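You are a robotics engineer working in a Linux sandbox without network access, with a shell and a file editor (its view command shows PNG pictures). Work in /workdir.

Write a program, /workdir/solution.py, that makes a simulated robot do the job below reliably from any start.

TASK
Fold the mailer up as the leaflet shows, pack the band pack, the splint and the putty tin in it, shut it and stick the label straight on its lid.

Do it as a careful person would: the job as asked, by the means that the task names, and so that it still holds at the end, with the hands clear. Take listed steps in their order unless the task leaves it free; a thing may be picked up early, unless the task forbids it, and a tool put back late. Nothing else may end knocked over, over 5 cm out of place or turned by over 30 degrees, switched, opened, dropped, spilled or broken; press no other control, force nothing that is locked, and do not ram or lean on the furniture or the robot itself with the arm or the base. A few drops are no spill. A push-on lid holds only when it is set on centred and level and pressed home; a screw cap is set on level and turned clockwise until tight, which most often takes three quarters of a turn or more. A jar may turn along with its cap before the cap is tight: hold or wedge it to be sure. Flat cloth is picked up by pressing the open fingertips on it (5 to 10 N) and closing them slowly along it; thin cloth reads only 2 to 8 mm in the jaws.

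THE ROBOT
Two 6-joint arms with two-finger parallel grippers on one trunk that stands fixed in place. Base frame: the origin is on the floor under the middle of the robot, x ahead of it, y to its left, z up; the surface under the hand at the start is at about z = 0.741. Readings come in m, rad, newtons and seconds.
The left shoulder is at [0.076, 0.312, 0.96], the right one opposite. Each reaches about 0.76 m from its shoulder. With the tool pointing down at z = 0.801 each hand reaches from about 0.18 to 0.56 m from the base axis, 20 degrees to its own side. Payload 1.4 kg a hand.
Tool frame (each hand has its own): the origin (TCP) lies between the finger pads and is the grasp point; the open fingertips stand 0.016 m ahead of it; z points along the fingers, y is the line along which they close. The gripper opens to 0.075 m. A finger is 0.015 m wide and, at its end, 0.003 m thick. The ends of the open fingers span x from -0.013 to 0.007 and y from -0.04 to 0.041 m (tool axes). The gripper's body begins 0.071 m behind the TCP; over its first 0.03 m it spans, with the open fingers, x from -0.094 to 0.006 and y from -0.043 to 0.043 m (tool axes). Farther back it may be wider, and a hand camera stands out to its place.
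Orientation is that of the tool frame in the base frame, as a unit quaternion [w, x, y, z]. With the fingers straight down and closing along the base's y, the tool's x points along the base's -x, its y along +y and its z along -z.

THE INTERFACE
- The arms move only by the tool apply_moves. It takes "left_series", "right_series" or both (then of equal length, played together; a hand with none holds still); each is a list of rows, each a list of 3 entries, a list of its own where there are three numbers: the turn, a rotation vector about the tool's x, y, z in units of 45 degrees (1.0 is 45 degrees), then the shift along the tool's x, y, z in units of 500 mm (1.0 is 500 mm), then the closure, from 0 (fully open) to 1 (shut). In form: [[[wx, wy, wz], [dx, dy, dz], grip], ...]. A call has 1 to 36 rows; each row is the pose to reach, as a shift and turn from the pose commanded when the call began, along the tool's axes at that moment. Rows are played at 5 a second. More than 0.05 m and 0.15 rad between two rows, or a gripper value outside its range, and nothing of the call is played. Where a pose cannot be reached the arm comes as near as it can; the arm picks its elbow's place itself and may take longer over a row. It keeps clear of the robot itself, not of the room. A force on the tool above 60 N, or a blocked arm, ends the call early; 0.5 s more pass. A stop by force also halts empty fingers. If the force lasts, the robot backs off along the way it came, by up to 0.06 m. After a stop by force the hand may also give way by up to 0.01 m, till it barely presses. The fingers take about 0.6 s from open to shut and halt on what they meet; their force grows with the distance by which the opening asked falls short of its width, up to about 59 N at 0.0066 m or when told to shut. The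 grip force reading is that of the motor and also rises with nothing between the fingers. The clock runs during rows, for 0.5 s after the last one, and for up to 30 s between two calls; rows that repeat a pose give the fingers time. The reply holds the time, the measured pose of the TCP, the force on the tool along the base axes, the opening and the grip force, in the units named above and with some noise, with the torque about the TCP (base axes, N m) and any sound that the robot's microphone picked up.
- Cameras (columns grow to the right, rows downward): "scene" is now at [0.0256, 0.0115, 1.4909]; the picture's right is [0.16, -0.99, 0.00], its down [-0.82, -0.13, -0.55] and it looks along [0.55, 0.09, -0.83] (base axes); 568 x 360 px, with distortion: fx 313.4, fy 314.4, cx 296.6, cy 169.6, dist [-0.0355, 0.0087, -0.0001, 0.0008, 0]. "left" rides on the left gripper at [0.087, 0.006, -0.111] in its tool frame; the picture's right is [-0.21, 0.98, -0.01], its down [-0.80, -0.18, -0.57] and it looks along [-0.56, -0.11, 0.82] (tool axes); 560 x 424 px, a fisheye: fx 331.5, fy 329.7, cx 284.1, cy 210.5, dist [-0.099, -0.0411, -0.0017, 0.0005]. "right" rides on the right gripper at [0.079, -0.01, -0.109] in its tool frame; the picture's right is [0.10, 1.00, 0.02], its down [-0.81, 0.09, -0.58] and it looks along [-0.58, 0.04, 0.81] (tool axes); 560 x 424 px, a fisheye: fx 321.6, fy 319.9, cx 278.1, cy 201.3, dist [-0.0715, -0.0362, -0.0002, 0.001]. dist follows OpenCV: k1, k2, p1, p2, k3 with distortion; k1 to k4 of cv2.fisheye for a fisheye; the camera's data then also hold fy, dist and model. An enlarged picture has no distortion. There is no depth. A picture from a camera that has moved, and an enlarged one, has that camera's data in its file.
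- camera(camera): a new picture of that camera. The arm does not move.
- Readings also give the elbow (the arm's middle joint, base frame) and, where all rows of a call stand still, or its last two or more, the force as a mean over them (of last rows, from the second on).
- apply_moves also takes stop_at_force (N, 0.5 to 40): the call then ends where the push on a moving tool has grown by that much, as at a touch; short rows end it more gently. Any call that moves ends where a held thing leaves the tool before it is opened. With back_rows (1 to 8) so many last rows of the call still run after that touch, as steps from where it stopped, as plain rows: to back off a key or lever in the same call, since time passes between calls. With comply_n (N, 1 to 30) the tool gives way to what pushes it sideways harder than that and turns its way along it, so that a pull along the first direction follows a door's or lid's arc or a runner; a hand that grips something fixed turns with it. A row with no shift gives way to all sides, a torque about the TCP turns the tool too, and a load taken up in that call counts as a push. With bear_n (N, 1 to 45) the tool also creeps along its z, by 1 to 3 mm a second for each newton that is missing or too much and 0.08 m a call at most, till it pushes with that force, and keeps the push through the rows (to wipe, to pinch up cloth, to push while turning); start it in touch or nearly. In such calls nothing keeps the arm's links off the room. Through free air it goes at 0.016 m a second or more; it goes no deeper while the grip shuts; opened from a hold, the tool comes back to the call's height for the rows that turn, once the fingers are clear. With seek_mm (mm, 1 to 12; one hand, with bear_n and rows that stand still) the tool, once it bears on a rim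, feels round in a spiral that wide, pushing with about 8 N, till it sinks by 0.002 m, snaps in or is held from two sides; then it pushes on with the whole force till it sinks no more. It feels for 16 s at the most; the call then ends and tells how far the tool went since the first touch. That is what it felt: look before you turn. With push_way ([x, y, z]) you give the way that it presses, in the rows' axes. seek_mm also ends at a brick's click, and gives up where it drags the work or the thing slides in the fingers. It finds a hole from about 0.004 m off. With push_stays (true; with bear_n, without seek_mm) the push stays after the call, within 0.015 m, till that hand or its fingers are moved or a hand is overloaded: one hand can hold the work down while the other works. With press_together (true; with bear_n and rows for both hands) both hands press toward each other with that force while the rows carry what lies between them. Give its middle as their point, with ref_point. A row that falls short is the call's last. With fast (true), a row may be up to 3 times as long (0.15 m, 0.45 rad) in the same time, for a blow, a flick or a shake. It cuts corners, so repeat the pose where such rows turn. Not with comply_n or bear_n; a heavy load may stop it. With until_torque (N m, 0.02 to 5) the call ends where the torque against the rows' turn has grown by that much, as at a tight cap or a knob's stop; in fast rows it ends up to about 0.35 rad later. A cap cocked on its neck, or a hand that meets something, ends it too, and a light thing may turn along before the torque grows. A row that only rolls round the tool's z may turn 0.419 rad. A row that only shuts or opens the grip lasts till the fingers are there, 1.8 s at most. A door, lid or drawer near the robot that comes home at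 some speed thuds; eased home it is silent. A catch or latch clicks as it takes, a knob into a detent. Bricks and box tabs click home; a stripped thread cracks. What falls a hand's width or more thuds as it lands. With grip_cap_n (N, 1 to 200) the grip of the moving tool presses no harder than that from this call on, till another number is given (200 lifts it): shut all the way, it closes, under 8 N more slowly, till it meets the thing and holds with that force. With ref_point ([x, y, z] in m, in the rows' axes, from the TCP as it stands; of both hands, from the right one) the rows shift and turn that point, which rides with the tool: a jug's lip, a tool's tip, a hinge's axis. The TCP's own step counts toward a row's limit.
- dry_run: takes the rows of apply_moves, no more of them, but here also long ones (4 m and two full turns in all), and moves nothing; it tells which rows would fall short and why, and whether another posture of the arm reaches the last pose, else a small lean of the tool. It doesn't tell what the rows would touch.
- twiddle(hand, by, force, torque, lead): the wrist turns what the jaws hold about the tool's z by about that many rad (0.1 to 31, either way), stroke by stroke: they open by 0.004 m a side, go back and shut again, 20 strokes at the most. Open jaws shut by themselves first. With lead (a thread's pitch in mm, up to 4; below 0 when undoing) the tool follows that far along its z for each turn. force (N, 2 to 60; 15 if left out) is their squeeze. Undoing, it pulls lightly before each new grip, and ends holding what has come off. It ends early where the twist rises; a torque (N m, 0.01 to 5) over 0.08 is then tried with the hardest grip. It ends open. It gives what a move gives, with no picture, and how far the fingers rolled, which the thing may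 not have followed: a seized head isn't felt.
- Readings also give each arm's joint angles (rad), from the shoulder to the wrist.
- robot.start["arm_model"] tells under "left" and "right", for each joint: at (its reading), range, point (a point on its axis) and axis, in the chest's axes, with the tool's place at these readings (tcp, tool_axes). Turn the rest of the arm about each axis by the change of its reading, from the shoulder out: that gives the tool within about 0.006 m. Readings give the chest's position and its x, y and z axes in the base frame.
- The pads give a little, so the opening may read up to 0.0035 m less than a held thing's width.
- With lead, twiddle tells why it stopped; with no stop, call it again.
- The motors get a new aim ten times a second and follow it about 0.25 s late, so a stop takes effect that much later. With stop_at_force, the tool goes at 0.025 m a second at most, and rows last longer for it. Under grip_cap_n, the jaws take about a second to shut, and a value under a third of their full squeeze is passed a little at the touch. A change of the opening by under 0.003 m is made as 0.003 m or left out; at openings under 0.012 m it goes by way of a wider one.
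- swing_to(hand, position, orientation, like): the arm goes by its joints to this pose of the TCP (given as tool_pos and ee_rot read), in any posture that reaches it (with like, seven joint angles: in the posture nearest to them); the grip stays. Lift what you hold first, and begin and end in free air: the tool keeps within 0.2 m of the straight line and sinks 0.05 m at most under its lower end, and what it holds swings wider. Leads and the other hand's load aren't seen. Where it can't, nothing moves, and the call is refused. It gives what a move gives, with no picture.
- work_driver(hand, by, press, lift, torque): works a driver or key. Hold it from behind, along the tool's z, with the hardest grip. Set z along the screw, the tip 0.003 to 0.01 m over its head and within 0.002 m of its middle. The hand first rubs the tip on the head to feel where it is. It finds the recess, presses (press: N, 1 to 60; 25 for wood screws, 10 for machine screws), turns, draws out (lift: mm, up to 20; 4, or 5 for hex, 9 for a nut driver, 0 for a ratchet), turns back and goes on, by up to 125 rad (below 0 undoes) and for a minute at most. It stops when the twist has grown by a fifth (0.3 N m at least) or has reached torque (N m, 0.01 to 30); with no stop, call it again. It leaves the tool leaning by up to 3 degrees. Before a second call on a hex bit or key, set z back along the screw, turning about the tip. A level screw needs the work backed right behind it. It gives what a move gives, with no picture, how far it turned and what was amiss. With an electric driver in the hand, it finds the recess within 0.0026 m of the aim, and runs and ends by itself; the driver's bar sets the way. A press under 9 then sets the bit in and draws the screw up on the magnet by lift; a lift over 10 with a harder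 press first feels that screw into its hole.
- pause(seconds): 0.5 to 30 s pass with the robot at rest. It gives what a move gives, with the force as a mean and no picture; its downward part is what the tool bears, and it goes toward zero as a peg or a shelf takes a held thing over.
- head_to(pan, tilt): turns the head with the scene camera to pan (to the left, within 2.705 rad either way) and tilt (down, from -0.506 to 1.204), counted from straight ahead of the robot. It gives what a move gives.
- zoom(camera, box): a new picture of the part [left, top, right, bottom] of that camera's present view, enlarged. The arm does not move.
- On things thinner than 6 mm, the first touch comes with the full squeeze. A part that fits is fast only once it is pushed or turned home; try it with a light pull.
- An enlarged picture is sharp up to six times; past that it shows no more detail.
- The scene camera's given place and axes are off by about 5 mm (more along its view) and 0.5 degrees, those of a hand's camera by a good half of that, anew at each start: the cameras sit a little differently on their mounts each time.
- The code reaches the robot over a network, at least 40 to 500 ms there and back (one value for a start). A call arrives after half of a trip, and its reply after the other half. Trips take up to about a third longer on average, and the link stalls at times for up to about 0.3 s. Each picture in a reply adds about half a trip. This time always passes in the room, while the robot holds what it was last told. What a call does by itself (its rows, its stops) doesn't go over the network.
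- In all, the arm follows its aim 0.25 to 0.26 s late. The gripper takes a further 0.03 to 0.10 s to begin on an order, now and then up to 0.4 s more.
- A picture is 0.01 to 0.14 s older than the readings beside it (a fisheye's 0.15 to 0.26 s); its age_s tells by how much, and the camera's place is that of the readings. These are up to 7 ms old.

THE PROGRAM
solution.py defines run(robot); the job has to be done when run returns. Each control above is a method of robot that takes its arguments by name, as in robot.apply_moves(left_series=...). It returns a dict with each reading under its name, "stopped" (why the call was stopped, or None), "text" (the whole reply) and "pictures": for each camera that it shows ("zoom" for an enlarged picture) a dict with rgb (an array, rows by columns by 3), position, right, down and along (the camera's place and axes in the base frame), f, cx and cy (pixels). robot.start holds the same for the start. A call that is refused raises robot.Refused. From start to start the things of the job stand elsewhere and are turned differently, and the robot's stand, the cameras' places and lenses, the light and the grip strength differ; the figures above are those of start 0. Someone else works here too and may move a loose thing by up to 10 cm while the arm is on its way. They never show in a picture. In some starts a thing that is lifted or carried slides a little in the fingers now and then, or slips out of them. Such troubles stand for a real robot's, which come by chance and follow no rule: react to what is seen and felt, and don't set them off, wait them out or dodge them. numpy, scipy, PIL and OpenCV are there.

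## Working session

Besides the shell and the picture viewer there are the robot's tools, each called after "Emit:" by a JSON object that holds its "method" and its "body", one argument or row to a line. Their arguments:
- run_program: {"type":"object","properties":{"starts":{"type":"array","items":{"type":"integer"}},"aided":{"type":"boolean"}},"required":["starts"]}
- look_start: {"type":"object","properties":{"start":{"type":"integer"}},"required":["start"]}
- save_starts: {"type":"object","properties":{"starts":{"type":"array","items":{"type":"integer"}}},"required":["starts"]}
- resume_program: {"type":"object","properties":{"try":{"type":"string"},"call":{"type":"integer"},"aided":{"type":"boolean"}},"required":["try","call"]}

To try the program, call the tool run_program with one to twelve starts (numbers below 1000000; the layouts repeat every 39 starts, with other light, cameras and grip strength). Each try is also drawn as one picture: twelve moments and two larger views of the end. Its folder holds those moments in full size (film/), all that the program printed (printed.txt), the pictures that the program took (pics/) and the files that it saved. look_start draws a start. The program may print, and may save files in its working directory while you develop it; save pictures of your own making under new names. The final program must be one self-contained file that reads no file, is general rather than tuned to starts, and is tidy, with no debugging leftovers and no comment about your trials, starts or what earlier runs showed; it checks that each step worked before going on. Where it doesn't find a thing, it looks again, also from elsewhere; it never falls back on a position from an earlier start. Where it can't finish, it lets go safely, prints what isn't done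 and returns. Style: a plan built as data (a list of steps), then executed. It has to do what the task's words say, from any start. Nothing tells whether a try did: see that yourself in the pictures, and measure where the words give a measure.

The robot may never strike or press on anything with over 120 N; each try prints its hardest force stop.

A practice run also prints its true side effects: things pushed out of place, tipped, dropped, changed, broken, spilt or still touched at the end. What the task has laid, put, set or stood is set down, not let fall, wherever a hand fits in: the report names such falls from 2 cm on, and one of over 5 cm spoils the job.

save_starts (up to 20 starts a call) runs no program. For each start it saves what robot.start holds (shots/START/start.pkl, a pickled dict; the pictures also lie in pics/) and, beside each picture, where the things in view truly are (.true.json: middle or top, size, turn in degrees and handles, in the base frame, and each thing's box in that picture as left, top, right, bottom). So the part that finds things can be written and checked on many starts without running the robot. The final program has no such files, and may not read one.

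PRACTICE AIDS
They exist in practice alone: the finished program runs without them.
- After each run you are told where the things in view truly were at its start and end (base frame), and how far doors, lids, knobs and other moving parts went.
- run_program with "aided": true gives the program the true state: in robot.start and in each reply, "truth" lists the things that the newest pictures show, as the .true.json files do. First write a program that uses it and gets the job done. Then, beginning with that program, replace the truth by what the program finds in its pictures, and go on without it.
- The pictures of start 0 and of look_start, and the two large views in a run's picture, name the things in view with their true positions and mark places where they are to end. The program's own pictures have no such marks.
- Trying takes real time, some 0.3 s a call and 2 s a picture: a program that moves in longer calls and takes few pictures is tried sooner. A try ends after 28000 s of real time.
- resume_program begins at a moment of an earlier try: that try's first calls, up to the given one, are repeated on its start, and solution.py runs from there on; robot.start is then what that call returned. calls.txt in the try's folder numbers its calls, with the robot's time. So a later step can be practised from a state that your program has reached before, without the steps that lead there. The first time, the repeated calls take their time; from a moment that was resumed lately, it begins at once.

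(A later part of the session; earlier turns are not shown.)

```bash
cd /workdir && sh s.sh 169_start369 "lift the lid" "lock the right side (1)" | cut -c1-330; grep "not at" runs/169_start369/log.txt | tail -30 | cut -c1-100 | awk 'NR%3==0'; echo;  sed -n '/crease the front wall (0)/,/lift the front wall (3)/p' runs/169_start323/log.txt | grep "not at\|STEP" | cut -c1-100 | head -24 | awk 'NR%2==1||/STEP/'; for d in runs/16[69]_*; do echo -n "${d:5} "; sed -n '/lift the front wall (0)/,/lift the lid (0)/p' $d/log.txt | grep -B3 "10/10" | grep "10/10" | head -2 | sed 's/.*10\/10//; s/ o4[0-9] r tip.*o0 / /' | tr -d '\n'; grep -B1 "STEP.*lift the front wall (0)" $d/log.txt | head -1 | sed 's/.*s\] \[/ [/; s/err.*|//'; done
```

```text
@#153] lift lid (0); DRAG 3 to [332 100 750] -90; F=78 Lbe=39; MOVED mailer [0 -38 108] -1 ; MOVED mailer [-1 17 -25] 1 ; MOVED mailer [0 20 -59] 0 ; MOVED mailer [-1 2 -23] 0 pinch>let_go; F=79 B=46 Ri=8
#184] stand back wall up (0); MOVED mailer [-4 -1 0] 1 ; F=71 B=87 lid=11 Lbe=-4 Rbe=-11 Ro=3 Ri=7
#200] stand front wall up (0); DRAG 3 to [382 130 750] -90; F=79 B=81 lid=9 Lbe=-4 Rbe=-12 Ro=3 Ri=7; MOVED mailer [13 -2 0] -5 ; F=86 B=81 lid=9 Lfe=-4 Lbe=-3 Rbe=-13 Ro=3 Ri=7
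#228] turn in left back ear (0); F=86 B=81 lid=10 Lfe=-4 Lbe=85 Rfe=-3 Rbe=-12 Ro=3 Ri=7
#243] turn in left front ear (0); F=82 B=81 lid=10 Lfe=87 Lbe=85 Rbe=-12 Ro=3 Ri=6
#257] turn in right back ear (0); F=81 B=78 lid=10 Lfe=87 Lbe=85 Rfe=-3 Rbe=80 Ro=4 Ri=5
#272] turn in right front ear (0); F=81 B=78 lid=10 Lfe=87 Lbe=85 Rfe=80 Rbe=81 Ro=3 Ri=6
#287] crease left side (0); MOVED mailer [3 24 66] 0 ; MOVED mailer [-3 -24 -63] 0 ; F=87 B=78 lid=11 Lfe=86(!82) Lbe=84 Lo=7 Rfe=81 Rbe=81 Ro=3 Ri=6
#304] raise left side (0); F=83 B=78 lid=10 Lfe=86 Lbe=84 Lo=51 Li=31 Lw=3 Rfe=81 Rbe=82 Ro=3 Ri=6
#320] raise right side (0); DRAG 2 to [391 160 750] -98; F=87 B=77 lid=10 Lfe=87 Lbe=85 Lo=53 Li=26 Rfe=81 Rbe=80 Ro=3 Ri=5; F=84 B=77 lid=10 Lfe=88(!83) Lbe=85 Lo=53 Li=27 Rfe=80 Rbe=80 Ro=41 Ri=37
#344] lock left side (0); DRAG 3 to [404 85 750] -90; F=86 B=75 lid=10 Lfe=86 Lbe=84 Lo=52 Li=26 Rfe=80 Rbe=82 Ro=38 Ri=48; F=86 B=87 lid=9 Lfe=86 Lbe=87 Lo=52 Li=26 Rfe=80 Rbe=82 Ro=30 Ri=51; >> heard: click, click ; F=86 B=87 lid=9 Rfe=80 Rbe=82 Ro=30 Ri=50
#385] lock right side (0);PRINT Could not lock right side: there is no place for mailer where hands have room @bring_to>best_place.; F=86 B=87 lid=9 Rfe=77 Rbe=82 Ro=31 Ri=48
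#389] lock right side (1);PRINT Could not lock right side: there is no place for mailer where hands have room @bring_to>best_place.; F=86 B=87 lid=8 Rfe=77 Rbe=82 Ro=30 Ri=52
#393] lock right side (2);PRINT Could not lock right side: there is no place for mailer where hands have room @bring_to>best_place.; F=86 B=87 lid=8 Rfe=76 Rbe=82 Ro=29 Ri=51
#397] lock right side (3);PRINT Could not lock right side: there is no place for mailer where hands have room @bring_to>best_place.; F=86 B=87 lid=8 Rfe=76 Rbe=82 Ro=30 Ri=48
#401] lock right side (4);PRINT Could not lock right side: there is no place for mailer where hands have room @bring_to>best_place.; F=86 B=87 lid=8 Rfe=76 Rbe=82 Ro=31 Ri=49
#405] lock right side (5);PRINT Could not lock right side: there is no place for mailer where hands have room @bring_to>best_place.; F=86 B=87 lid=9 Rfe=76 Rbe=82 Ro=30 Ri=49
#409] lock right side (6);PRINT Could not lock right side: there is no place for mailer where hands have room @bring_to>best_place.; F=86 B=87 lid=9 Lw=3 Rfe=75 Rbe=82 Ro=31 Ri=48;PRINT NOT DONE;

   not at [430 100 750] -93 right hand has no room at stop 0 of its stroke 
   not at [411 115 750] -97 right hand has no room at stop 0 of its stroke 
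   not at [418 100 750] -77 right hand has no room at stop 0 of its stroke 
   not at [430 100 750] -101 right hand has no room at stop 0 of its stroke 
   not at [418 145 750] -81 right hand has no room at stop 0 of its stroke 
   not at [430 145 750] -97 right hand has no room at stop 0 of its stroke 
   not at [436 160 750] -85 right hand has no room at stop 0 of its stroke 
   not at [436 100 750] -73 right hand has no room at stop 0 of its stroke 
   not at [468 115 750] -93 right hand has no room at stop 1 of its stroke 
   not at [436 145 750] -77 right hand has no room at stop 0 of its stroke 

STEP [172s #106] crease the front wall (0) cpu 9
STEP [210s #123] lift the front wall (0) cpu 12
STEP [253s #139] lift the front wall (1) cpu 15
STEP [293s #152] lift the front wall (2) cpu 19
STEP [612s #342] lift the front wall (3) cpu 53
166_start313  lag[4 12 10]: l tip[-36 -23 34] z[-0 4 -8] F[-1 -6 3]  F=114 [393 39 743] -89  F=8 Lbe=38
166_start316  lag[26 41 4]: l tip[-58 -49 33] z[-1 -0 -9] F[0 -7 6]  F=43 lag[2 3 -2]: l tip[-34 -9 40] z[-0 3 -9] F[-0 -5 7] o39 r tip[42 15 -4] z[-6 -2 -7] F[-0 0 25] o0  F=137 [340 83 751] -80  F=9 Lbe=38
166_start327  lag[-0 49 -10]: l tip[-32 -58 50] z[0 2 -9] F[0 -5 -0] o68 r tip[21 24 0] z[-5 -3 -6] F[0 1 26] o0  F=58 lag[0 1 -2]: l tip[-32 -9 44] z[-0 4 -8] F[-2 -6 9] o39 r tip[22 21 -1] z[-5 -2 -7] F[0 2 25] o0  F=137 [362 9 733] -86  F=10 Rbe=39
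166_start328  lag[1 -1 -2]: l tip[-33 -9 47] z[0 4 -8] F[-3 -4 5]  F=135 [391 -85 731] -90  F=10 Lbe=38
166_start329  lag[-1 1 1]: l tip[-31 -12 44] z[0 4 -8] F[-2 -6 4]  F=135 [396 38 743] -91  F=9 Rbe=37
166_start331  lag[4 -0 -0]: l tip[-36 -9 41] z[-0 3 -9] F[0 -3 4]  F=132 [352 11 735] -106  F=9 Rbe=39
166_start334  lag[1 -2 -1]: l tip[-33 -8 46] z[0 5 -8] F[-2 -4 4]  F=134 [416 93 740] -87  F=9 Rbe=39
166_start336  lag[1 3 2]: l tip[-33 -14 42] z[-0 4 -8] F[-2 -5 5]  F=135 [392 41 756] -90  F=8 Lbe=38
166_start338  lag[3 3 2]: l tip[-35 -14 43] z[-0 4 -8] F[-2 -6 5]  F=135 [403 10 755] -90  F=9 Lbe=37
166_start340 166_start341  lag[3 3 1]: l tip[-35 -14 44] z[-0 4 -8] F[-1 -3 4]  F=133 [399 -35 740] -110  F=10 Rbe=38
166_start342  lag[1 2 2]: l tip[-33 -13 43] z[-0 4 -8] F[-0 -4 4]  F=134 [389 38 735] -90  F=10 Lbe=38
169_start323  lag[11 24 27]: l tip[-43 -37 21] z[-0 5 -7] F[-1 -5 0]  F=53 lag[8 26 28]: l tip[-40 -36 17] z[-0 5 -7] F[-1 -4 0]  F=56 [402 -62 748] -108  F=9 Rbe=37
169_start331  lag[2 -0 -0]: l tip[-34 -9 41] z[0 3 -9] F[-1 -3 4]  F=134 [356 10 735] -106  F=9 Rbe=38
169_start340  lag[1 3 2]: l tip[-33 -13 43] z[-0 4 -8] F[-0 -4 8]  F=136 [380 37 756] -96  F=10 Lbe=37
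169_start344  lag[3 4 1]: l tip[-35 -15 44] z[-0 4 -8] F[2 -3 2]  F=135 [410 142 755] -103  F=10 Lbe=35
169_start345  lag[0 1 1]: l tip[-32 -12 44] z[0 4 -8] F[1 -5 5]  F=136 [396 43 745] -89  F=8 Lbe=38
169_start346  lag[1 0 -1]: l tip[-33 -11 46] z[-0 4 -8] F[1 -2 5]  F=135 [442 25 749] -97  F=10 Lbe=37
169_start349  lag[0 1 1]: l tip[-32 -10 40] z[0 3 -9] F[0 -5 6]  F=135 [350 23 733] -90  F=10 Lbe=34
169_start351  lag[-1 -1 0]: l tip[-31 -10 45] z[0 4 -8] F[1 -3 5]  F=135 [417 41 748] -92  F=11 Lbe=36
169_start356  lag[1 -2 -2]: l tip[-33 -6 40] z[0 1 -9] F[-2 -5 6]  F=136 [335 61 744] -84  F=10 Lbe=39
169_start358  lag[4 -2 -1]: l tip[-36 -7 42] z[-0 3 -9] F[0 -2 5]  F=124 [380 41 755] -93  F=8 Lbe=37
169_start369  lag[2 -2 -0]: l tip[-34 -8 45] z[-0 5 -8] F[-1 -3 4]  F=132 [378 99 750] -101  F=9 Lbe=38
169_start374  lag[0 2 2]: l tip[-32 -11 39] z[0 3 -9] F[-0 -4 4]  F=135 [382 133 755] -86  F=10 Lbe=37
```

```bash
cd /workdir && wc -l src/*.py && cat src/label.py && cat src/plan.py
```

```text
    77 src/blank.py
   263 src/core.py
   380 src/fold.py
   104 src/label.py
   222 src/look.py
   436 src/motion.py
   183 src/pack.py
   112 src/plan.py
   143 src/shut.py
   259 src/sight.py
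   159 src/slide.py
   180 src/survey.py
   302 src/work.py
  2820 total


# ---------------------------------------------------------------- the label
# Its frame: origin in its middle, x along its long side, y from the edge that overhangs the feeder to the far one.

LABEL_SEAT = pose(None, LID_TOP + 18 * MM * EX)  # as the leaflet shows it


def corner_grasp(frame, point, slope, rolls=(0,), opening=0, back=0, **more):
    """A stop with the fingers on both faces of the label's near right corner, which is at a point (mm) of a frame.

    Where the wrist needs it, the tool is a little steeper, or has another of the rolls than the first.
    """
    skews = np.arange(-52, 69, 8)
    flat = np.array([axes(z, s * np.cross(EZ, z)) for s in (1, -1) for z in rot(np.outer(skews, EZ) * DEG) @ EY])
    tilts = np.array(list(product((slope, slope + 7, slope + 14), rolls)))
    turns = np.vstack([rot(-EX * down * DEG) @ rot(EY * roll * DEG) @ flat for down, roll in tilts])
    poses = frame @ pose(turns, np.array(point) * MM - turns @ TIP) @ pose(None, -back * MM * EZ)
    costs = np.add.outer(np.sum(((tilts - tilts[0]) / 12) ** 2, 1), np.tile((skews / 30) ** 2, 2)).ravel()
    return Stop(poses, costs, SHUT, closure=closure_for(opening), without=("feeder", "glue", "lid"),
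                grasps=np.resize(np.arange(len(flat)), len(turns)), **more)


def label_peeling(frame):
    """Stops that take the label's overhanging corner and peel it off the feeder, its outer edge first."""
    return ([corner_grasp(frame, (42, -34, 0), 6, [0], *jaws) for jaws in ((30, 45), (30, 0), (0, 0))]
            + [corner_grasp(frame, (42, -33, high), 20, (roll, 0.6 * roll), force=pull * EZ, speed=0.02)
               for high, roll, pull in ((6, 0, 2.5), (8, -6, 4), (10, -12, 4))]
            + [corner_grasp(frame, (42, -30, 60), 20, (-8, -4, 0)), corner_grasp(frame, (42, -30, 100), 20)])


def label_laying():
    """Stops that lay the hanging label on the lid, its far edge first, and draw the fingers out from under it."""
    aim = LABEL_SEAT @ level(-6 * MM, -2.5 * MM, 0, 2 * DEG)  # held by a corner, it sags toward that side
    return [corner_grasp(aim, point, 32, (roll, roll / 2, 0), opening, speed=0.03, swing=90) for point, roll, opening in (
        ((42, -11, 85), 16, 0), ((42, -11, 57), 16, 0), ((42, -23, 42), 10, 0), ((42, -29, 27), 5, 0),
        ((42, -32, 11), 0, 0), ((42, -28, 17), 0, 14), ((62, -48, 29), 0, 14), ((98, -72, 32), 0, 14))]


def label_pressing():
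    """Stops that press the label on, spot by spot, with the shut fingertips."""
    spots = [(x, y) for row, y in enumerate((28, 0, -26)) for x in (-34, 0, 32)[::1 if row % 2 else -1]]
    return [touch(LABEL_SEAT[:3, 3] / MM + (x, y, high), EZ, near(2, (-0.3, 0.2, -1), 35), force=-press * EZ,
                  angles=SHUT, without=("lid",)) for x, y in spots for high, press in ((16, 0), (1, 0), (0, 7), (0, 7), (16, 0))]


def plan_labelling(bench):
    peeling = label_peeling(inverse(bench.mailer) @ bench.label)
    stroke = bench.plan("right", peeling + label_laying())
    return stroke[:len(peeling)], stroke[len(peeling):], bench.plan("right", label_pressing())


def peel_label(bench, stroke):
    """The hand springs up as the label comes off; where it does not, a twist frees the label."""
    bench.play(bench.begin(stroke)[:1])
    bench.home_in("right", stroke.poses[1])
    bench.rig.grip("right", 1)
    bench.play(stroke[3:-3])
    pull = stroke[-3:-2]
    held, free = (apply(T, TIP) for T in (*pull.poses, *bench.pushed(pull)))
    for twist in (0, -7, 7, -12, 12):
        bench.play(replace(pull, poses=about(held, EZ * twist * DEG) @ pull.poses))
        if bench.short_of(pull)[2] < 0.5 * (held - free)[2]:
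            bench.play(stroke[-2:])
            return
    raise Trouble("the label clings to its feeder")


def is_labelled(bench):
    """Whether the label lies straight on the lid, all of it."""
    find_mailer(bench)
    top = apply(bench.mailer, LID_TOP)
    view = bench.eyes.close_up(top, 0.15, 0.1)
    yaws = yaw_of(bench.mailer) / DEG + np.arange(-30, 31, 3)
    label = fit_label(view, best_rectangle(view, whiteness(view, bench.table_hue), top, 0.1, LABEL, yaws)[0])
    if label is None:
        return False
    label = inverse(bench.mailer) @ label
    return abs(yaw_of(label)) < 8 * DEG and np.all(np.abs(apply(label, rim_of(LABEL)[0]))[:, :2] < (0.093, 0.063))


def stick_label(bench, attempt):
    """The left hand keeps the lid down, which the glue would else draw open."""
    if attempt and is_labelled(bench):
        bench.achieved.add("label")
        return
    feeder = bench.label
    find_label(bench)
    if gap(feeder, bench.label)[0] > 0.11:
        bench.label = feeder
        raise Trouble("the label is no longer on its feeder")
    peeling, laying, pressing = plan_labelling(bench)
    peel_label(bench, peeling)
    bench.hold([(-70, y) for y in (-20, 0)], laying, pressing, press=9, height=66)
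    bench.play(laying[:1])
    bench.home_in("right", laying.poses[0])
    bench.play(laying[1:-3])
    bench.rig.wait(2)
    bench.play(laying[-3:-2])
    bench.play(laying[-2:])
    bench.play(bench.begin(pressing))
    bench.step_back()
    if is_labelled(bench):
        bench.achieved.add("label")


# ---------------------------------------------------------------- the plan

@dataclass
class Step:
    what: str
    action: Callable  # takes the bench and the number of earlier attempts
    measure: Callable  # takes the bench and tells how far the step has got
    goal: float = 0.5
    kept: float = 0.5  # what will do once it is done, or has been tried three times
    stand: Stand = None
    tries: int = 5
    rehearsal: Callable = None  # what has to be possible at the stand, if not the action itself


def crease(name):
    return lambda bench: bench.angles[name]


def edge_height(bench, hand):
    """About how far (mm) the edge of a side wall stands off the table."""
    return (130 * bench.angles[f"{hand} outer"] + 40 * rolled(bench.angles, hand)) * DEG


def ear_height(bench):
    """An ear is wanted as a handle till the back wall is up."""
    return 90 if bench.angles["back"] > 33 else max(map(bench.angles.get, BACK_EARS))


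def wing_flatness(bench, hand):
    """A wing has to stay flat till its side is locked."""
    return 0 if f"{hand} side" in bench.achieved else -bench.angles[f"{hand} wing"]


def achieved(what):
    return lambda bench: what in bench.achieved


AS_IT_LIES = Stand()
OPEN = Stand(0.395)
CLEAR_BEHIND = replace(OPEN, hidden=((-70, 240, 120), (70, 240, 120)))
BY_THE_SIDE = {hand: Stand(0.41, ((SIDE[hand] * 250, 0, 50),)) for hand in HANDS}
TRAY = Stand(0.41)
ASKEW = {hand: replace(TRAY, yaw=-90 - SIDE[hand] * 14) for hand in HANDS}

PLAN = [
    Step("find the things", survey, achieved("survey")),
    *[Step(f"gauge the {hand} hand", partial(calibrate, hand=hand), achieved(f"{hand} hand")) for hand in HANDS],
    Step("prise up an ear", prise_ear, ear_height, 10, 8, AS_IT_LIES),
    Step("raise the ear as a handle", raise_ear, ear_height, 30, 24, AS_IT_LIES),
    Step("crease the front wall", partial(crease_wall, wall="front", spots=((50, -86), (75, -86), (25, -86))), crease("front"), 7, 6, OPEN),
    Step("lift the front wall", partial(raise_front, over=137), crease("front"), 68, 50, OPEN),
    Step("lift the lid", lift_back, crease("back"), 36, 33, CLEAR_BEHIND),
    Step("stand the back wall up", raise_back, crease("back"), 82, 68, OPEN),
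    Step("stand the front wall up", partial(raise_front, over=161), crease("front"), 83, 72, OPEN),
    *[Step(f"turn in the {ear}", partial(fold_ear, ear=ear), crease(ear), 65, 45, OPEN)
      for ear in ("left back ear", "left front ear", "right back ear", "right front ear")],
    *[step for hand in HANDS for step in (
        Step(f"crease the {hand} side", partial(crease_wall, wall=f"{hand} outer", spots=((152, -30), (156, -48), (156, -10))),
             partial(edge_height, hand=hand), 12, 8, TRAY),
        Step(f"raise the {hand} side", partial(raise_side, hand=hand), crease(f"{hand} outer"), 36, 25, BY_THE_SIDE[hand]))],
    *[step for hand in HANDS for step in (
        Step(f"flatten the {hand} wing", partial(flatten_wing, hand=hand), partial(wing_flatness, hand=hand), -7, -11, ASKEW[hand]),
        Step(f"lock the {hand} side", partial(lock_side, hand=hand), achieved(f"{hand} side"), stand=TRAY, tries=7))],
    *[Step(f"pack the {name}", partial(pack, name=name), achieved(name), stand=TRAY, tries=9,
           rehearsal=partial(have_in_view, name=name)) for name in ITEMS],
    Step("bend the lid's wings", bend_wings, lambda bench: min(bench.angles[f"{hand} wing"] for hand in HANDS), 35, 25, TRAY),
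    Step("bend the tuck flap", bend_tuck, crease("tuck"), 37, 30, TRAY),
    Step("fold the tuck flap", fold_tuck, crease("tuck"), 58, 50, TRAY),
    *[Step(f"fold the {hand} wing", partial(fold_wing, hand=hand), crease(f"{hand} wing"), 81, 78, TRAY) for hand in HANDS],
    Step("shut the lid", shut_lid, crease("lid"), 61, 61, TRAY),
    Step("press the lid home", press_lid, crease("lid"), 86, 61, AS_IT_LIES),
    Step("stick the label on", stick_label, achieved("label"), tries=4),
    Step("see that the lid has stayed shut", press_lid, crease("lid"), 86, 86, AS_IT_LIES),
]


def perform(bench, step, attempt):
    """One attempt at a step, and a look at what came of it."""
    bench.whim = bench.random.normal(0, 0.3 * min(attempt // 2, 2), (3, 3))
    for arm in bench.arms.values():
        arm.wariness = arm.wariness + 8 * MM if attempt and bench.rig.balked else 0.0
        arm.leeway = min(attempt, 4) * 1.5 * MM
    bench.rig.balked = False
    with bench.trying(step.what):
        if step.stand:
            bring_to(bench, attempt, step.stand, step.rehearsal or step.action)
        step.action(bench, attempt)
    if step.stand:
        with contextlib.suppress(Trouble):
            find_mailer(bench)


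def execute(bench, plan):
    """Always works on the first step that is not done; gives the steps that are left."""
    while True:
        left = [step for step in plan if step.measure(bench) < (step.kept if step.what in bench.passed else step.goal)]
        bench.passed |= {step.what for step in plan[:plan.index(left[0]) if left else None]}
        if not left or bench.attempts[left[0].what] >= left[0].tries:
            return left
        step = left[0]
        (bench.passed.add if bench.attempts[step.what] == 2 else bench.passed.discard)(step.what)
        perform(bench, step, bench.attempts[step.what])
        bench.attempts[step.what] += 1


def run(robot):
    bench = Bench(Rig(robot))
    left = execute(bench, PLAN)
    bench.recover()
    print("Not done: " + "; ".join(step.what for step in left) if left else "Done.")
```

```bash
cd /workdir && cat src/fold.py
```

```text
# ---------------------------------------------------------------- strokes that fold

LEANS = (42, 30, 18, 8)
BACK_EARS = ("left back ear", "right back ear")


def side_of(panel):
    return SIDE[panel.split()[0]]


def ear_prising(ear, push):
    """Stops that raise a flat ear: a finger lands beside its edge, pushes on it and takes it up by friction."""
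    out = side_of(ear) * EX
    hinge, crease, tilts = 100 * out + 87 * EY, np.cross(out, EZ), np.tile(np.arange(-42, 43, 7), 2)
    # The pad's lowest corner has to lead: else it is a ramp that rides over the card.
    turns = (rot(np.outer(np.sign(tilts), EZ) * -9 * DEG) @ rot(-crease * 12 * DEG) @ rot(np.outer(tilts, out) * DEG)
             @ np.repeat([axes(-EZ, crease), axes(-EZ, -crease)], len(tilts) // 2, 0))

    def stop(angle, reach, push=0.0, up=0.0, height=0.0, speed=0.08):
        return touch(hinge + rot(crease * angle * DEG) @ out * reach + EZ * height, EZ, lambda _: (tilts / 40) ** 2,
                     out, turns, closure=0, force=up * EZ - push * rot(crease * 0.7 * angle * DEG) @ out,
                     without=(ear,), speed=speed, grasps=np.arange(len(turns)))

    return ([stop(0, 65, height=18), stop(0, 65), stop(0, 65, 0, -4), stop(0, 58, 7, -4, speed=0.035),
             stop(0, 58, push, -2, speed=0.04), stop(0, 58, push, 0, speed=0.02)]
            + [stop(angle, 58, push, min(1.5, angle / 8), speed=0.01 + angle / 2000) for angle in range(8, 41, 8)]
            + [stop(32, 59, speed=0.15), stop(25, 75)])


def by_handle(hand, handle, angles, opening=0, along=20):
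    """A stop that pinches a raised ear, or the standing front wall so far from its middle (mm), or is about to.

    Fingers that are open wide can come at an ear more steeply than it stands.
    """
    if handle == "front":
        spot, ways = (SIDE[hand] * along, -98), 90 + SIDE[hand] * np.arange(-10, 61, 10)
        bends = np.clip((88, 82), min(88, angles[handle]), angles[handle] + 14)
    else:
        spot, ways = (side_of(handle) * 134, 88), 90 + side_of(handle) * np.arange(50, 131, 10)
        bends = np.clip((57, 69) if opening > 44 else (45, 57, 69), 42, max(42, angles[handle] + opening / 2 - 8) if opening else 90)
    return astride(handle, *spot, angles, bends, ways, closure=closure_for(opening), speed=0.05)


def tipping(hand, handle, crease, angles):
    """Stops that take the mailer by a handle and bend a crease whose far side stays on the table."""
    lying, last = ("floor", 15) if crease == PANELS[handle][0] else (crease, 2)
    return pinching([by_handle(hand, handle, {**angles, crease: angle, "lying": lying}, 0 if angle else 44, 40)
                     for angle in (0, 10, 20, 30, *np.linspace(40 if handle == "front" else 46, last, 6))])


def crease_push(panel, angles, radius, length=200):
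    """About the force that holds a panel at its angle, at a distance (mm) from a crease of some length."""
    return folded(angles)[panel][:3, 2] * (0.45 + 0.006 * angles[panel]) * length / radius


def eased(stops):
    """The same stops backwards, with the push fading out."""
    return [replace(stop, force=np.array(stop.force) * share)
            for stop, share in zip(stops[::-1], np.linspace(0.7, 0, len(stops)))]


def back_lifting(ear, angles):
    """Stops that lift one end of the mailer by its ear, bend that flat again and turn the back wall up by it."""
    s, far, now = side_of(ear), OTHER[ear.split()[0]], angles["back"]

    def stop(tilt, angle, *bends):
        then = {**angles, **side_angles(far, 0, tilt), "back": angle, "lying": f"{far} inner"}
        return astride(ear, s * 134, 90, then, bends, 90 + s * np.arange(75, 101, 5), closure=closure_for(0 if tilt else 44))

    return pinching([stop(*station) for station in (
        (0, now, 42), (10, now, 25, 35), (22, now, 0, 10), (33, now, -14), (42, now, -26), (36, 25, -5, 5), (30, 50, 0, 8),
        (30, 75, 0, 8), (30, 102, 0, 8), (25, 78, 0, 8), (16, 58, 5), (8, 48, 9))])


def back_pressing(hand, now, over):
    """Stops that bend the standing back wall far over with shut fingers, so that it springs back upright."""
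    def stop(angle, off=0):
        angles = {"back": angle, "lid": min(2, 1.9 * (155 - angle))}  # the lid comes to lie on the front wall
        x, y = np.interp(angle, (55, 100), (80, 25)), np.interp(angle, (45, 90, 135), (185, 150, 134))
        return behind("lid", SIDE[hand] * x, y, angles, near(2, (-SIDE[hand], 0, -1), 75), off, speed=0.05,
                      force=crease_push("back", angles, y - 62) * np.clip((angle - now) / 50, 0, 1),
                      without=(f"{hand} wing",) if angle < 80 else ())

    way = [stop(now, 25)] + [stop(angle) for angle in np.linspace(now, over, 6)]
    return way + eased([stop(92, 28)] + [stop(angle) for angle in np.linspace(92, over, 5)[:-1]])


def leaning(out, lean, skews=(-12, 0, 12)):
    """Orientations whose fingers close across a crease and lean outward from it, with their costs."""
    crease, tilts = np.cross(out, EZ), np.tile(np.arange(-56, 57, 8), 2)
    turns = (rot(-crease * lean * DEG) @ rot(np.outer(tilts, out) * DEG)
             @ np.repeat([axes(-EZ, crease), axes(-EZ, -crease)], len(tilts) // 2, 0))
    return (np.vstack([rot(EZ * skew * DEG) @ turns for skew in skews]),
            np.concatenate([(tilts / 45) ** 2 + abs(skew) / 30 for skew in skews]))


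def rearing(panel, edge, out, way, back, lean, length, depth):
    """Stops that put a leaning finger under the raised edge of a panel and take it through a list of creases.

    back: the creases on the way back, as the card follows the finger. length: of the crease; depth: of the finger, in mm.
    """
    crease, (turns, costs) = np.cross(out, EZ), leaning(out, lean)
    costs += ((42 - lean) / 45) ** 2

    def stop(angles, off=0.0, high=0.0):
        place, slope = folded(angles)[panel], sum(angles.values())
        point = apply(place, np.array([*edge, 0]) * MM) / MM - depth * rot(crease * max(slope, 90 - lean) * DEG) @ out
        point = np.maximum(point, (-np.inf, -np.inf, 1)) + off * out + high * EZ
        rise = min(90 - slope, lean + 12) * DEG
        size = (0.45 + 0.006 * max(angles.values())) * length / np.interp(slope + lean, (70, 90), (40, 46))
        size *= np.clip((slope - sum(way[0].values())) / 20, 0, 1) / math.sin(slope * DEG + rise)
        return touch(point, EZ if slope < 40 else -place[:3, 2], lambda _: costs, out, turns, angles=angles,
                     force=size * (EZ * math.sin(rise) - out * math.cos(rise)), without=tuple(angles), speed=0.05,
                     closure=closure_for(np.interp(slope, (60, 120), (75, 23 + depth))))

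    clear = depth * math.sin(lean * DEG)
    return ([stop(way[0], clear + 14, 22), stop(way[0], clear + 8)] + [stop(angles) for angles in way]
            + eased([stop(back[-1], 20, 5)] + [stop(angles) for angles in back[::-1]]))


def front_turning(x, now, over, lean):
    way, back = np.linspace(now, over, 9), np.linspace(over, 0.62 * (over - 8), 5)[1:]
    return rearing("front", (x, -124.5), -EY, *([{"front": a} for a in part] for part in (way, back)), lean, 200, 17)


def ear_turning(ear, angles, over):
    """Stops that swing an ear far into the box with shut fingers."""
    hand, wall, _ = ear.split()
    now = angles[ear]

    def stop(angle, off=0):
        then = {**angles, ear: angle}
        y = np.interp(angle, (0, 70, 130), (73, 79, 71)) * (1 if wall == "back" else -1)
        return behind(ear, SIDE[hand] * 146, y, then, near(2, (-SIDE[hand], 0.2, -1.2), 60),
                      off, force=crease_push(ear, then, 46, 57) * np.clip((angle - now) / 50, 0, 1), speed=0.05)

    way = [stop(now, 16)] + [stop(angle) for angle in np.linspace(now, over, 7)]
    return way + eased([stop(75, 20)] + [stop(angle) for angle in np.linspace(75, over, 5)[:-1]])


def ear_pressing(ear, angles):
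    """Stops that set shut fingertips across an ear's top edge and draw it down to the floor: its wall stands upright."""
    hand, wall, _ = ear.split()
    turns = TURNS[(np.abs(TURNS[:, 0, 0]) > 0.75) & (np.abs(TURNS[:, 2, 0]) < 0.2) & (TURNS[:, 2, 2] < -0.5)]

    def stop(angle, high=0.0, press=0.0):
        place = folded({**angles, wall: angle})[ear]
        point = apply(place, np.array([SIDE[hand] * 125, 120 if wall == "back" else -120, 1.5]) * MM) / MM
        return touch(point + high * EZ, EZ, both(near(2, -EZ, 70), near(0, EX, 45, True)), None, turns, angles={wall: angle}, force=-press * EZ,
                     without=(ear,), speed=0.04, grasps=np.arange(len(turns)))

    now = angles[wall]
    return [stop(now, 22), stop(now, 0, 2), stop(now, 0, 6), stop(92, 0, 8), stop(88, 3), stop(86, 25)]


def side_panels(hand):
    return tuple(f"{hand} {name}" for name in ("outer", "top", "inner", "front ear", "back ear"))


def side_angles(hand, outer, rolled):
    """The creases of a side wall whose inner part is rolled so far."""
    top = np.interp(rolled, (0, 55, 100, 150, 180), (0, 38, 70, 85, 85))
    return dict(zip(side_panels(hand), (outer, top, rolled - top)))


def side_rolling(hand, y, angles):
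    """Stops that roll the inner wall over with one finger, while the other bears up the outer wall."""
    s, outer, inner = SIDE[hand], f"{hand} outer", f"{hand} inner"
    now = np.minimum([angles[outer], rolled(angles, hand)], (84, 135))

    def stop(raised, rolled, off=0):
        then = {**side_angles(hand, raised, rolled), "back": 93}
        places = folded(then)
        high, radius = np.interp(rolled, (100, 150), (48, 26)), np.interp(raised + rolled, (110, 190, 240), (36, 48, 46))
        point = apply(places[inner], np.array([s * (173.1 + radius), y, -off]) * MM) / MM
        span = point - apply(places[outer], np.array([s * (103.2 + high), y, 0]) * MM) / MM
        turns, costs = leaning(s * EX, min(50, math.atan2(span[2], -s * span[0]) / DEG), (0,))
        share = np.clip((raised - now[0]) / (88 - now[0]), 0, 1)
        return touch(point, -places[inner][:3, 2], lambda _: costs, -s * EX, turns, angles=then, speed=0.04,
                     closure=closure_for(min(66, np.linalg.norm(span) + off)), without=side_panels(hand),
                     force=-share * np.array([s * np.interp(rolled, (100, 150), (1.2, 2.6)), 0,
                                              np.interp(raised + rolled, (110, 180), (0, 3.2))]))

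    upright = 88, np.clip(now[1], 100, 140)
    way = [*np.linspace(now, upright, 4), *np.linspace(upright, (89, 150), 4)[1:]]
    return [stop(*now, 20)] + [stop(*pair) for pair in way]


def side_seating(hand, *stations):
    """Stops with the jaws astride the rolled wall, so far down that the palm can press on its ridge."""
    s, turns = SIDE[hand], axes((0.04 * SIDE[hand], 0.71, -0.7), (0.03 * SIDE[hand], -1, -1))[None]
    return [touch((s * x, y, z), -s * EX, None, -s * EX, turns, angles={**side_angles(hand, 90, 180), "back": 92}, speed=0.05,
                  closure=closure_for(opening), without=side_panels(hand) + ("tuck",), force=(s * push, 0.15 * press, -press),
                  at=PALM if press > 5 else TIP) for x, y, z, opening, push, press in stations]


def side_raising(hand, angles, lean):
    outer, roll = angles[f"{hand} outer"], rolled(angles, hand)
    way = [(outer, roll), *np.linspace((outer + 10, roll + 10), (86, roll + 25), 5), (88, 70)]
    back = np.linspace((88, 60), (46, 36), 4)
    return rearing(f"{hand} inner", (SIDE[hand] * 233.7, 0), SIDE[hand] * EX,
                   *([side_angles(hand, *pair) for pair in part] for part in (way, back)), lean, 75, 28)


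# ---------------------------------------------------------------- steps that fold

def bend_over(bench, stroke, dwell=8):
    """Plays a stroke, staying a while before its last five stops, so that the crease takes the bend."""
    bench.play(stroke[:-5])
    bench.settle(stroke[:-5])
    bench.rig.wait(dwell)
    bench.play(stroke[-5:])
    bench.angles.update(stroke.stops[-1].angles)


def handle_of(bench):
    return "front" if bench.angles["front"] > 45 else max(BACK_EARS, key=bench.angles.get)


def begin_at_ear(bench, ears, stops_for):
    """Pins the back wall down and begins the best stroke that either hand can make at one of these ears."""
    found = []
    for ear, hand in product(ears, HANDS):
        beside = apply(bench.mailer, np.array([side_of(ear) * 172, 87, 0]) * MM)
        spots = [(-side_of(ear) * x, 90) for x in (40, 60, 80)]
        if bench.inland(beside) > 0.01 and distances(*bench.things.values())[cells(beside)] > 0.03:
            with contextlib.suppress(Trouble):
                stroke = bench.plan(hand, *stops_for(ear))
                bench.pinning(spots, stroke, press=25)
                found.append((stroke.cost + (hand not in ear), spots, stroke))
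    if not found:
        raise Trouble("no hand can get at an ear")
    _, spots, stroke = min(found, key=lambda entry: entry[0])
    bench.hold(spots, stroke, press=25)
    return bench.begin(stroke)


def prise_ear(bench, attempt):
    stroke = begin_at_ear(bench, BACK_EARS, lambda ear: [ear_prising(ear, 7 + attempt % 3)])
    bench.angles[stroke.stops[0].without[0]] = 18
    bench.play(stroke[:-2])
    bench.rig.wait(2)
    bench.play(stroke[-2:])


def raise_ear(bench, attempt):
    ear = max(BACK_EARS, key=bench.angles.get)
    way, back = ([{ear: angle} for angle in np.linspace(*part)] for part in ((bench.angles[ear], 72, 5), (66, 40, 4)))
    choices = [rearing(ear, (side_of(ear) * 157, 87), side_of(ear) * EX, way, back, lean, 57, 17) for lean in LEANS]
    bend_over(bench, begin_at_ear(bench, [ear], lambda _: choices), 3)


def crease_wall(bench, attempt, wall, spots):
    """Gives a flat wall its first bend by the mailer's handle, so that a finger can get under it."""
    handle = handle_of(bench)
    hand = OTHER[wall.split()[0]] if handle == "front" else handle.split()[0]
    stroke = bench.plan(hand, tipping(hand, handle, wall, bench.angles))
    bench.hold([(-SIDE[hand] * x, y) for x, y in spots], stroke, press=20)
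    with bench.pinch(stroke) as rest:
        bench.angles[wall] = 12
        bench.play(rest[:-5])
        bench.rig.wait(4)
        bench.play(rest[-5:])


def raise_front(bench, attempt, over):
    """The push comes as near to the hand that holds the mailer as there is room, so that the mailer does not swivel."""
    for x, spots in ((-32, ((20, 25), (40, 25), (60, 25))), (-6, ((120, 18), (120, 25))), (-32, ((120, 18), (120, 25)))):
        with contextlib.suppress(Trouble):
            stroke = bench.plan("left", *(front_turning(x, bench.angles["front"], over + 5 * bool(attempt), lean) for lean in LEANS))
            bench.pinning(spots, stroke, press=27)
            break
    else:
        raise Trouble("the hands have no room at the front wall")
    bench.hold(spots, stroke, press=27)
    bend_over(bench, bench.begin(stroke))


def lift_back(bench, attempt):
    ear = max(BACK_EARS, key=bench.angles.get)
    hand = ear.split()[0]
    stroke = bench.plan(hand, back_lifting(ear, bench.angles))
    bench.hold([(-SIDE[hand] * x, y) for x, y in ((198, -15), (210, -30))], stroke)
    with bench.pinch(stroke) as rest:
        bench.angles.update({ear: 1, "back": 48, **side_angles(OTHER[hand], 1, 10)})
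        for part in (rest[:4], rest[4:8]):
            bench.play(part)
            bench.rig.wait(5)
        bench.play(rest[8:])


def raise_back(bench, attempt):
    stroke = bench.plan("left", back_pressing("left", bench.angles["back"], 161 + 5 * bool(attempt)))
    bench.hold([(135, -15), (150, -15)], stroke, press=27)
    bend_over(bench, bench.begin(stroke))


def fold_ear(bench, attempt, ear):
    hand = ear.split()[0]
    stroke = bench.plan(hand, ear_turning(ear, bench.angles, 142))
    bench.hold([(-SIDE[hand] * x, 0) for x in (30, 55, 75)], stroke, press=14)
    bend_over(bench, bench.begin(stroke), 5)


def raise_side(bench, attempt, hand):
    stroke = bench.plan(hand, *(side_raising(hand, bench.angles, lean) for lean in LEANS))
    bench.hold([(-SIDE[hand] * x, 0) for x in (25, 45)], stroke, press=18)
    bend_over(bench, bench.begin(stroke), 5)


def clamp_front(bench, stroke):
    """Holds the tray down by its front wall, for the other hand's stroke."""
    hand, angles = OTHER[stroke.hand], bench.angles
    grasps = [astride("front", SIDE[hand] * x, -96, angles, [angles["front"]], 90 + SIDE[hand] * np.arange(0, 51, 10))
              for x in (0, 20, 40, 55, 68)]
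    bench.clamp(hand, bench.holding_pose(hand, either(pinching(grasps)), [stroke], 18), 18)


def hold_tray(bench, stroke):
    """Holds the tray down by its floor, or where there is no room for that, by its front wall."""
    try:
        bench.hold([(-SIDE[stroke.hand] * x, y) for x in (45, 25, 5) for y in (0, 25, -20)], stroke, press=12)
    except Trouble:
        clamp_front(bench, stroke)


def stand_walls(bench):
    """Draws sagging front and back walls upright by their ears, which else stand too high for the side walls."""
    sagging = [wall for wall in ("front", "back") if bench.angles[wall] < 84.5 and "left side" not in bench.achieved]
    for wall in sagging:
        stroke = bench.plan("right", ear_pressing(f"right {wall} ear", bench.angles))
        hold_tray(bench, stroke)
        bench.play(bench.begin(stroke)[:-2])
        bench.rig.wait(3)
        bench.play(stroke[-2:])
        bench.angles[wall] = 86
    if sagging:
        bench.step_back()
        find_mailer(bench)


def seat_side(bench, hand):
    """Nips the rolled wall flat, keeps it so with a light grip and presses on its ridge ever harder, till its tabs click."""
    rig = bench.rig
    for presses in ((1, 10, 16, 20, 24, 28), (1, 18, 26, 32, 38)):
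        for press, stop in zip(presses, side_seating(hand, *((100, 23, 17, 0, 0, press) for press in presses))):
            bench.play(Stroke(hand, [stop], bench.mailer @ stop.poses))
            for _ in range(5 if press == 1 else 0):
                for cap, seconds in ((200, 2), (5, 0.5)):
                    rig.grip(hand, 1, grip_cap_n=cap)
                    rig.wait(seconds)
                if bench.arms[hand].opening < 10 * MM:
                    break
            if "click" in rig.heard or bench.arms[hand].opening > 13 * MM:
                return


def lock_side(bench, attempt, hand):
    stand_walls(bench)
    way_in = side_seating(hand, (89, 21, 20, 31, -1, 4), (95, 22, 18, 19, 1, 1), (100, 23, 18, 0, 2, 1))
    way_out = side_seating(hand, (100, 23, 19, 9, 0, 0), (95, 23, 19, 18, 1, 0), (82, 20, 30, 44, 0, 0), (78, 12, 100, 70, 0, 0))
    stroke = bench.plan(hand, side_rolling(hand, 16, bench.angles) + way_in + way_out)
    if f"{OTHER[hand]} side" in bench.achieved:
        clamp_front(bench, stroke)
    else:
        bench.hold([(-SIDE[hand] * x, y) for x in (25, 45, 10) for y in (0, 25)], stroke, press=18)
    bench.rig.heard = ""
    try:
        bench.play(bench.begin(stroke)[:-len(way_out)])
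        with contextlib.suppress(Trouble):
            seat_side(bench, hand)
        bench.play(stroke[-len(way_out):])
        bench.rig.grip(hand, stroke.stops[-1].closure, grip_cap_n=200)
    finally:
        bench.seen.update(side_angles(hand, 52, 105))
        bench.angles.update(side_angles(hand, 90, 178))
        if "click" in bench.rig.heard:
            bench.achieved.add(f"{hand} side")
```

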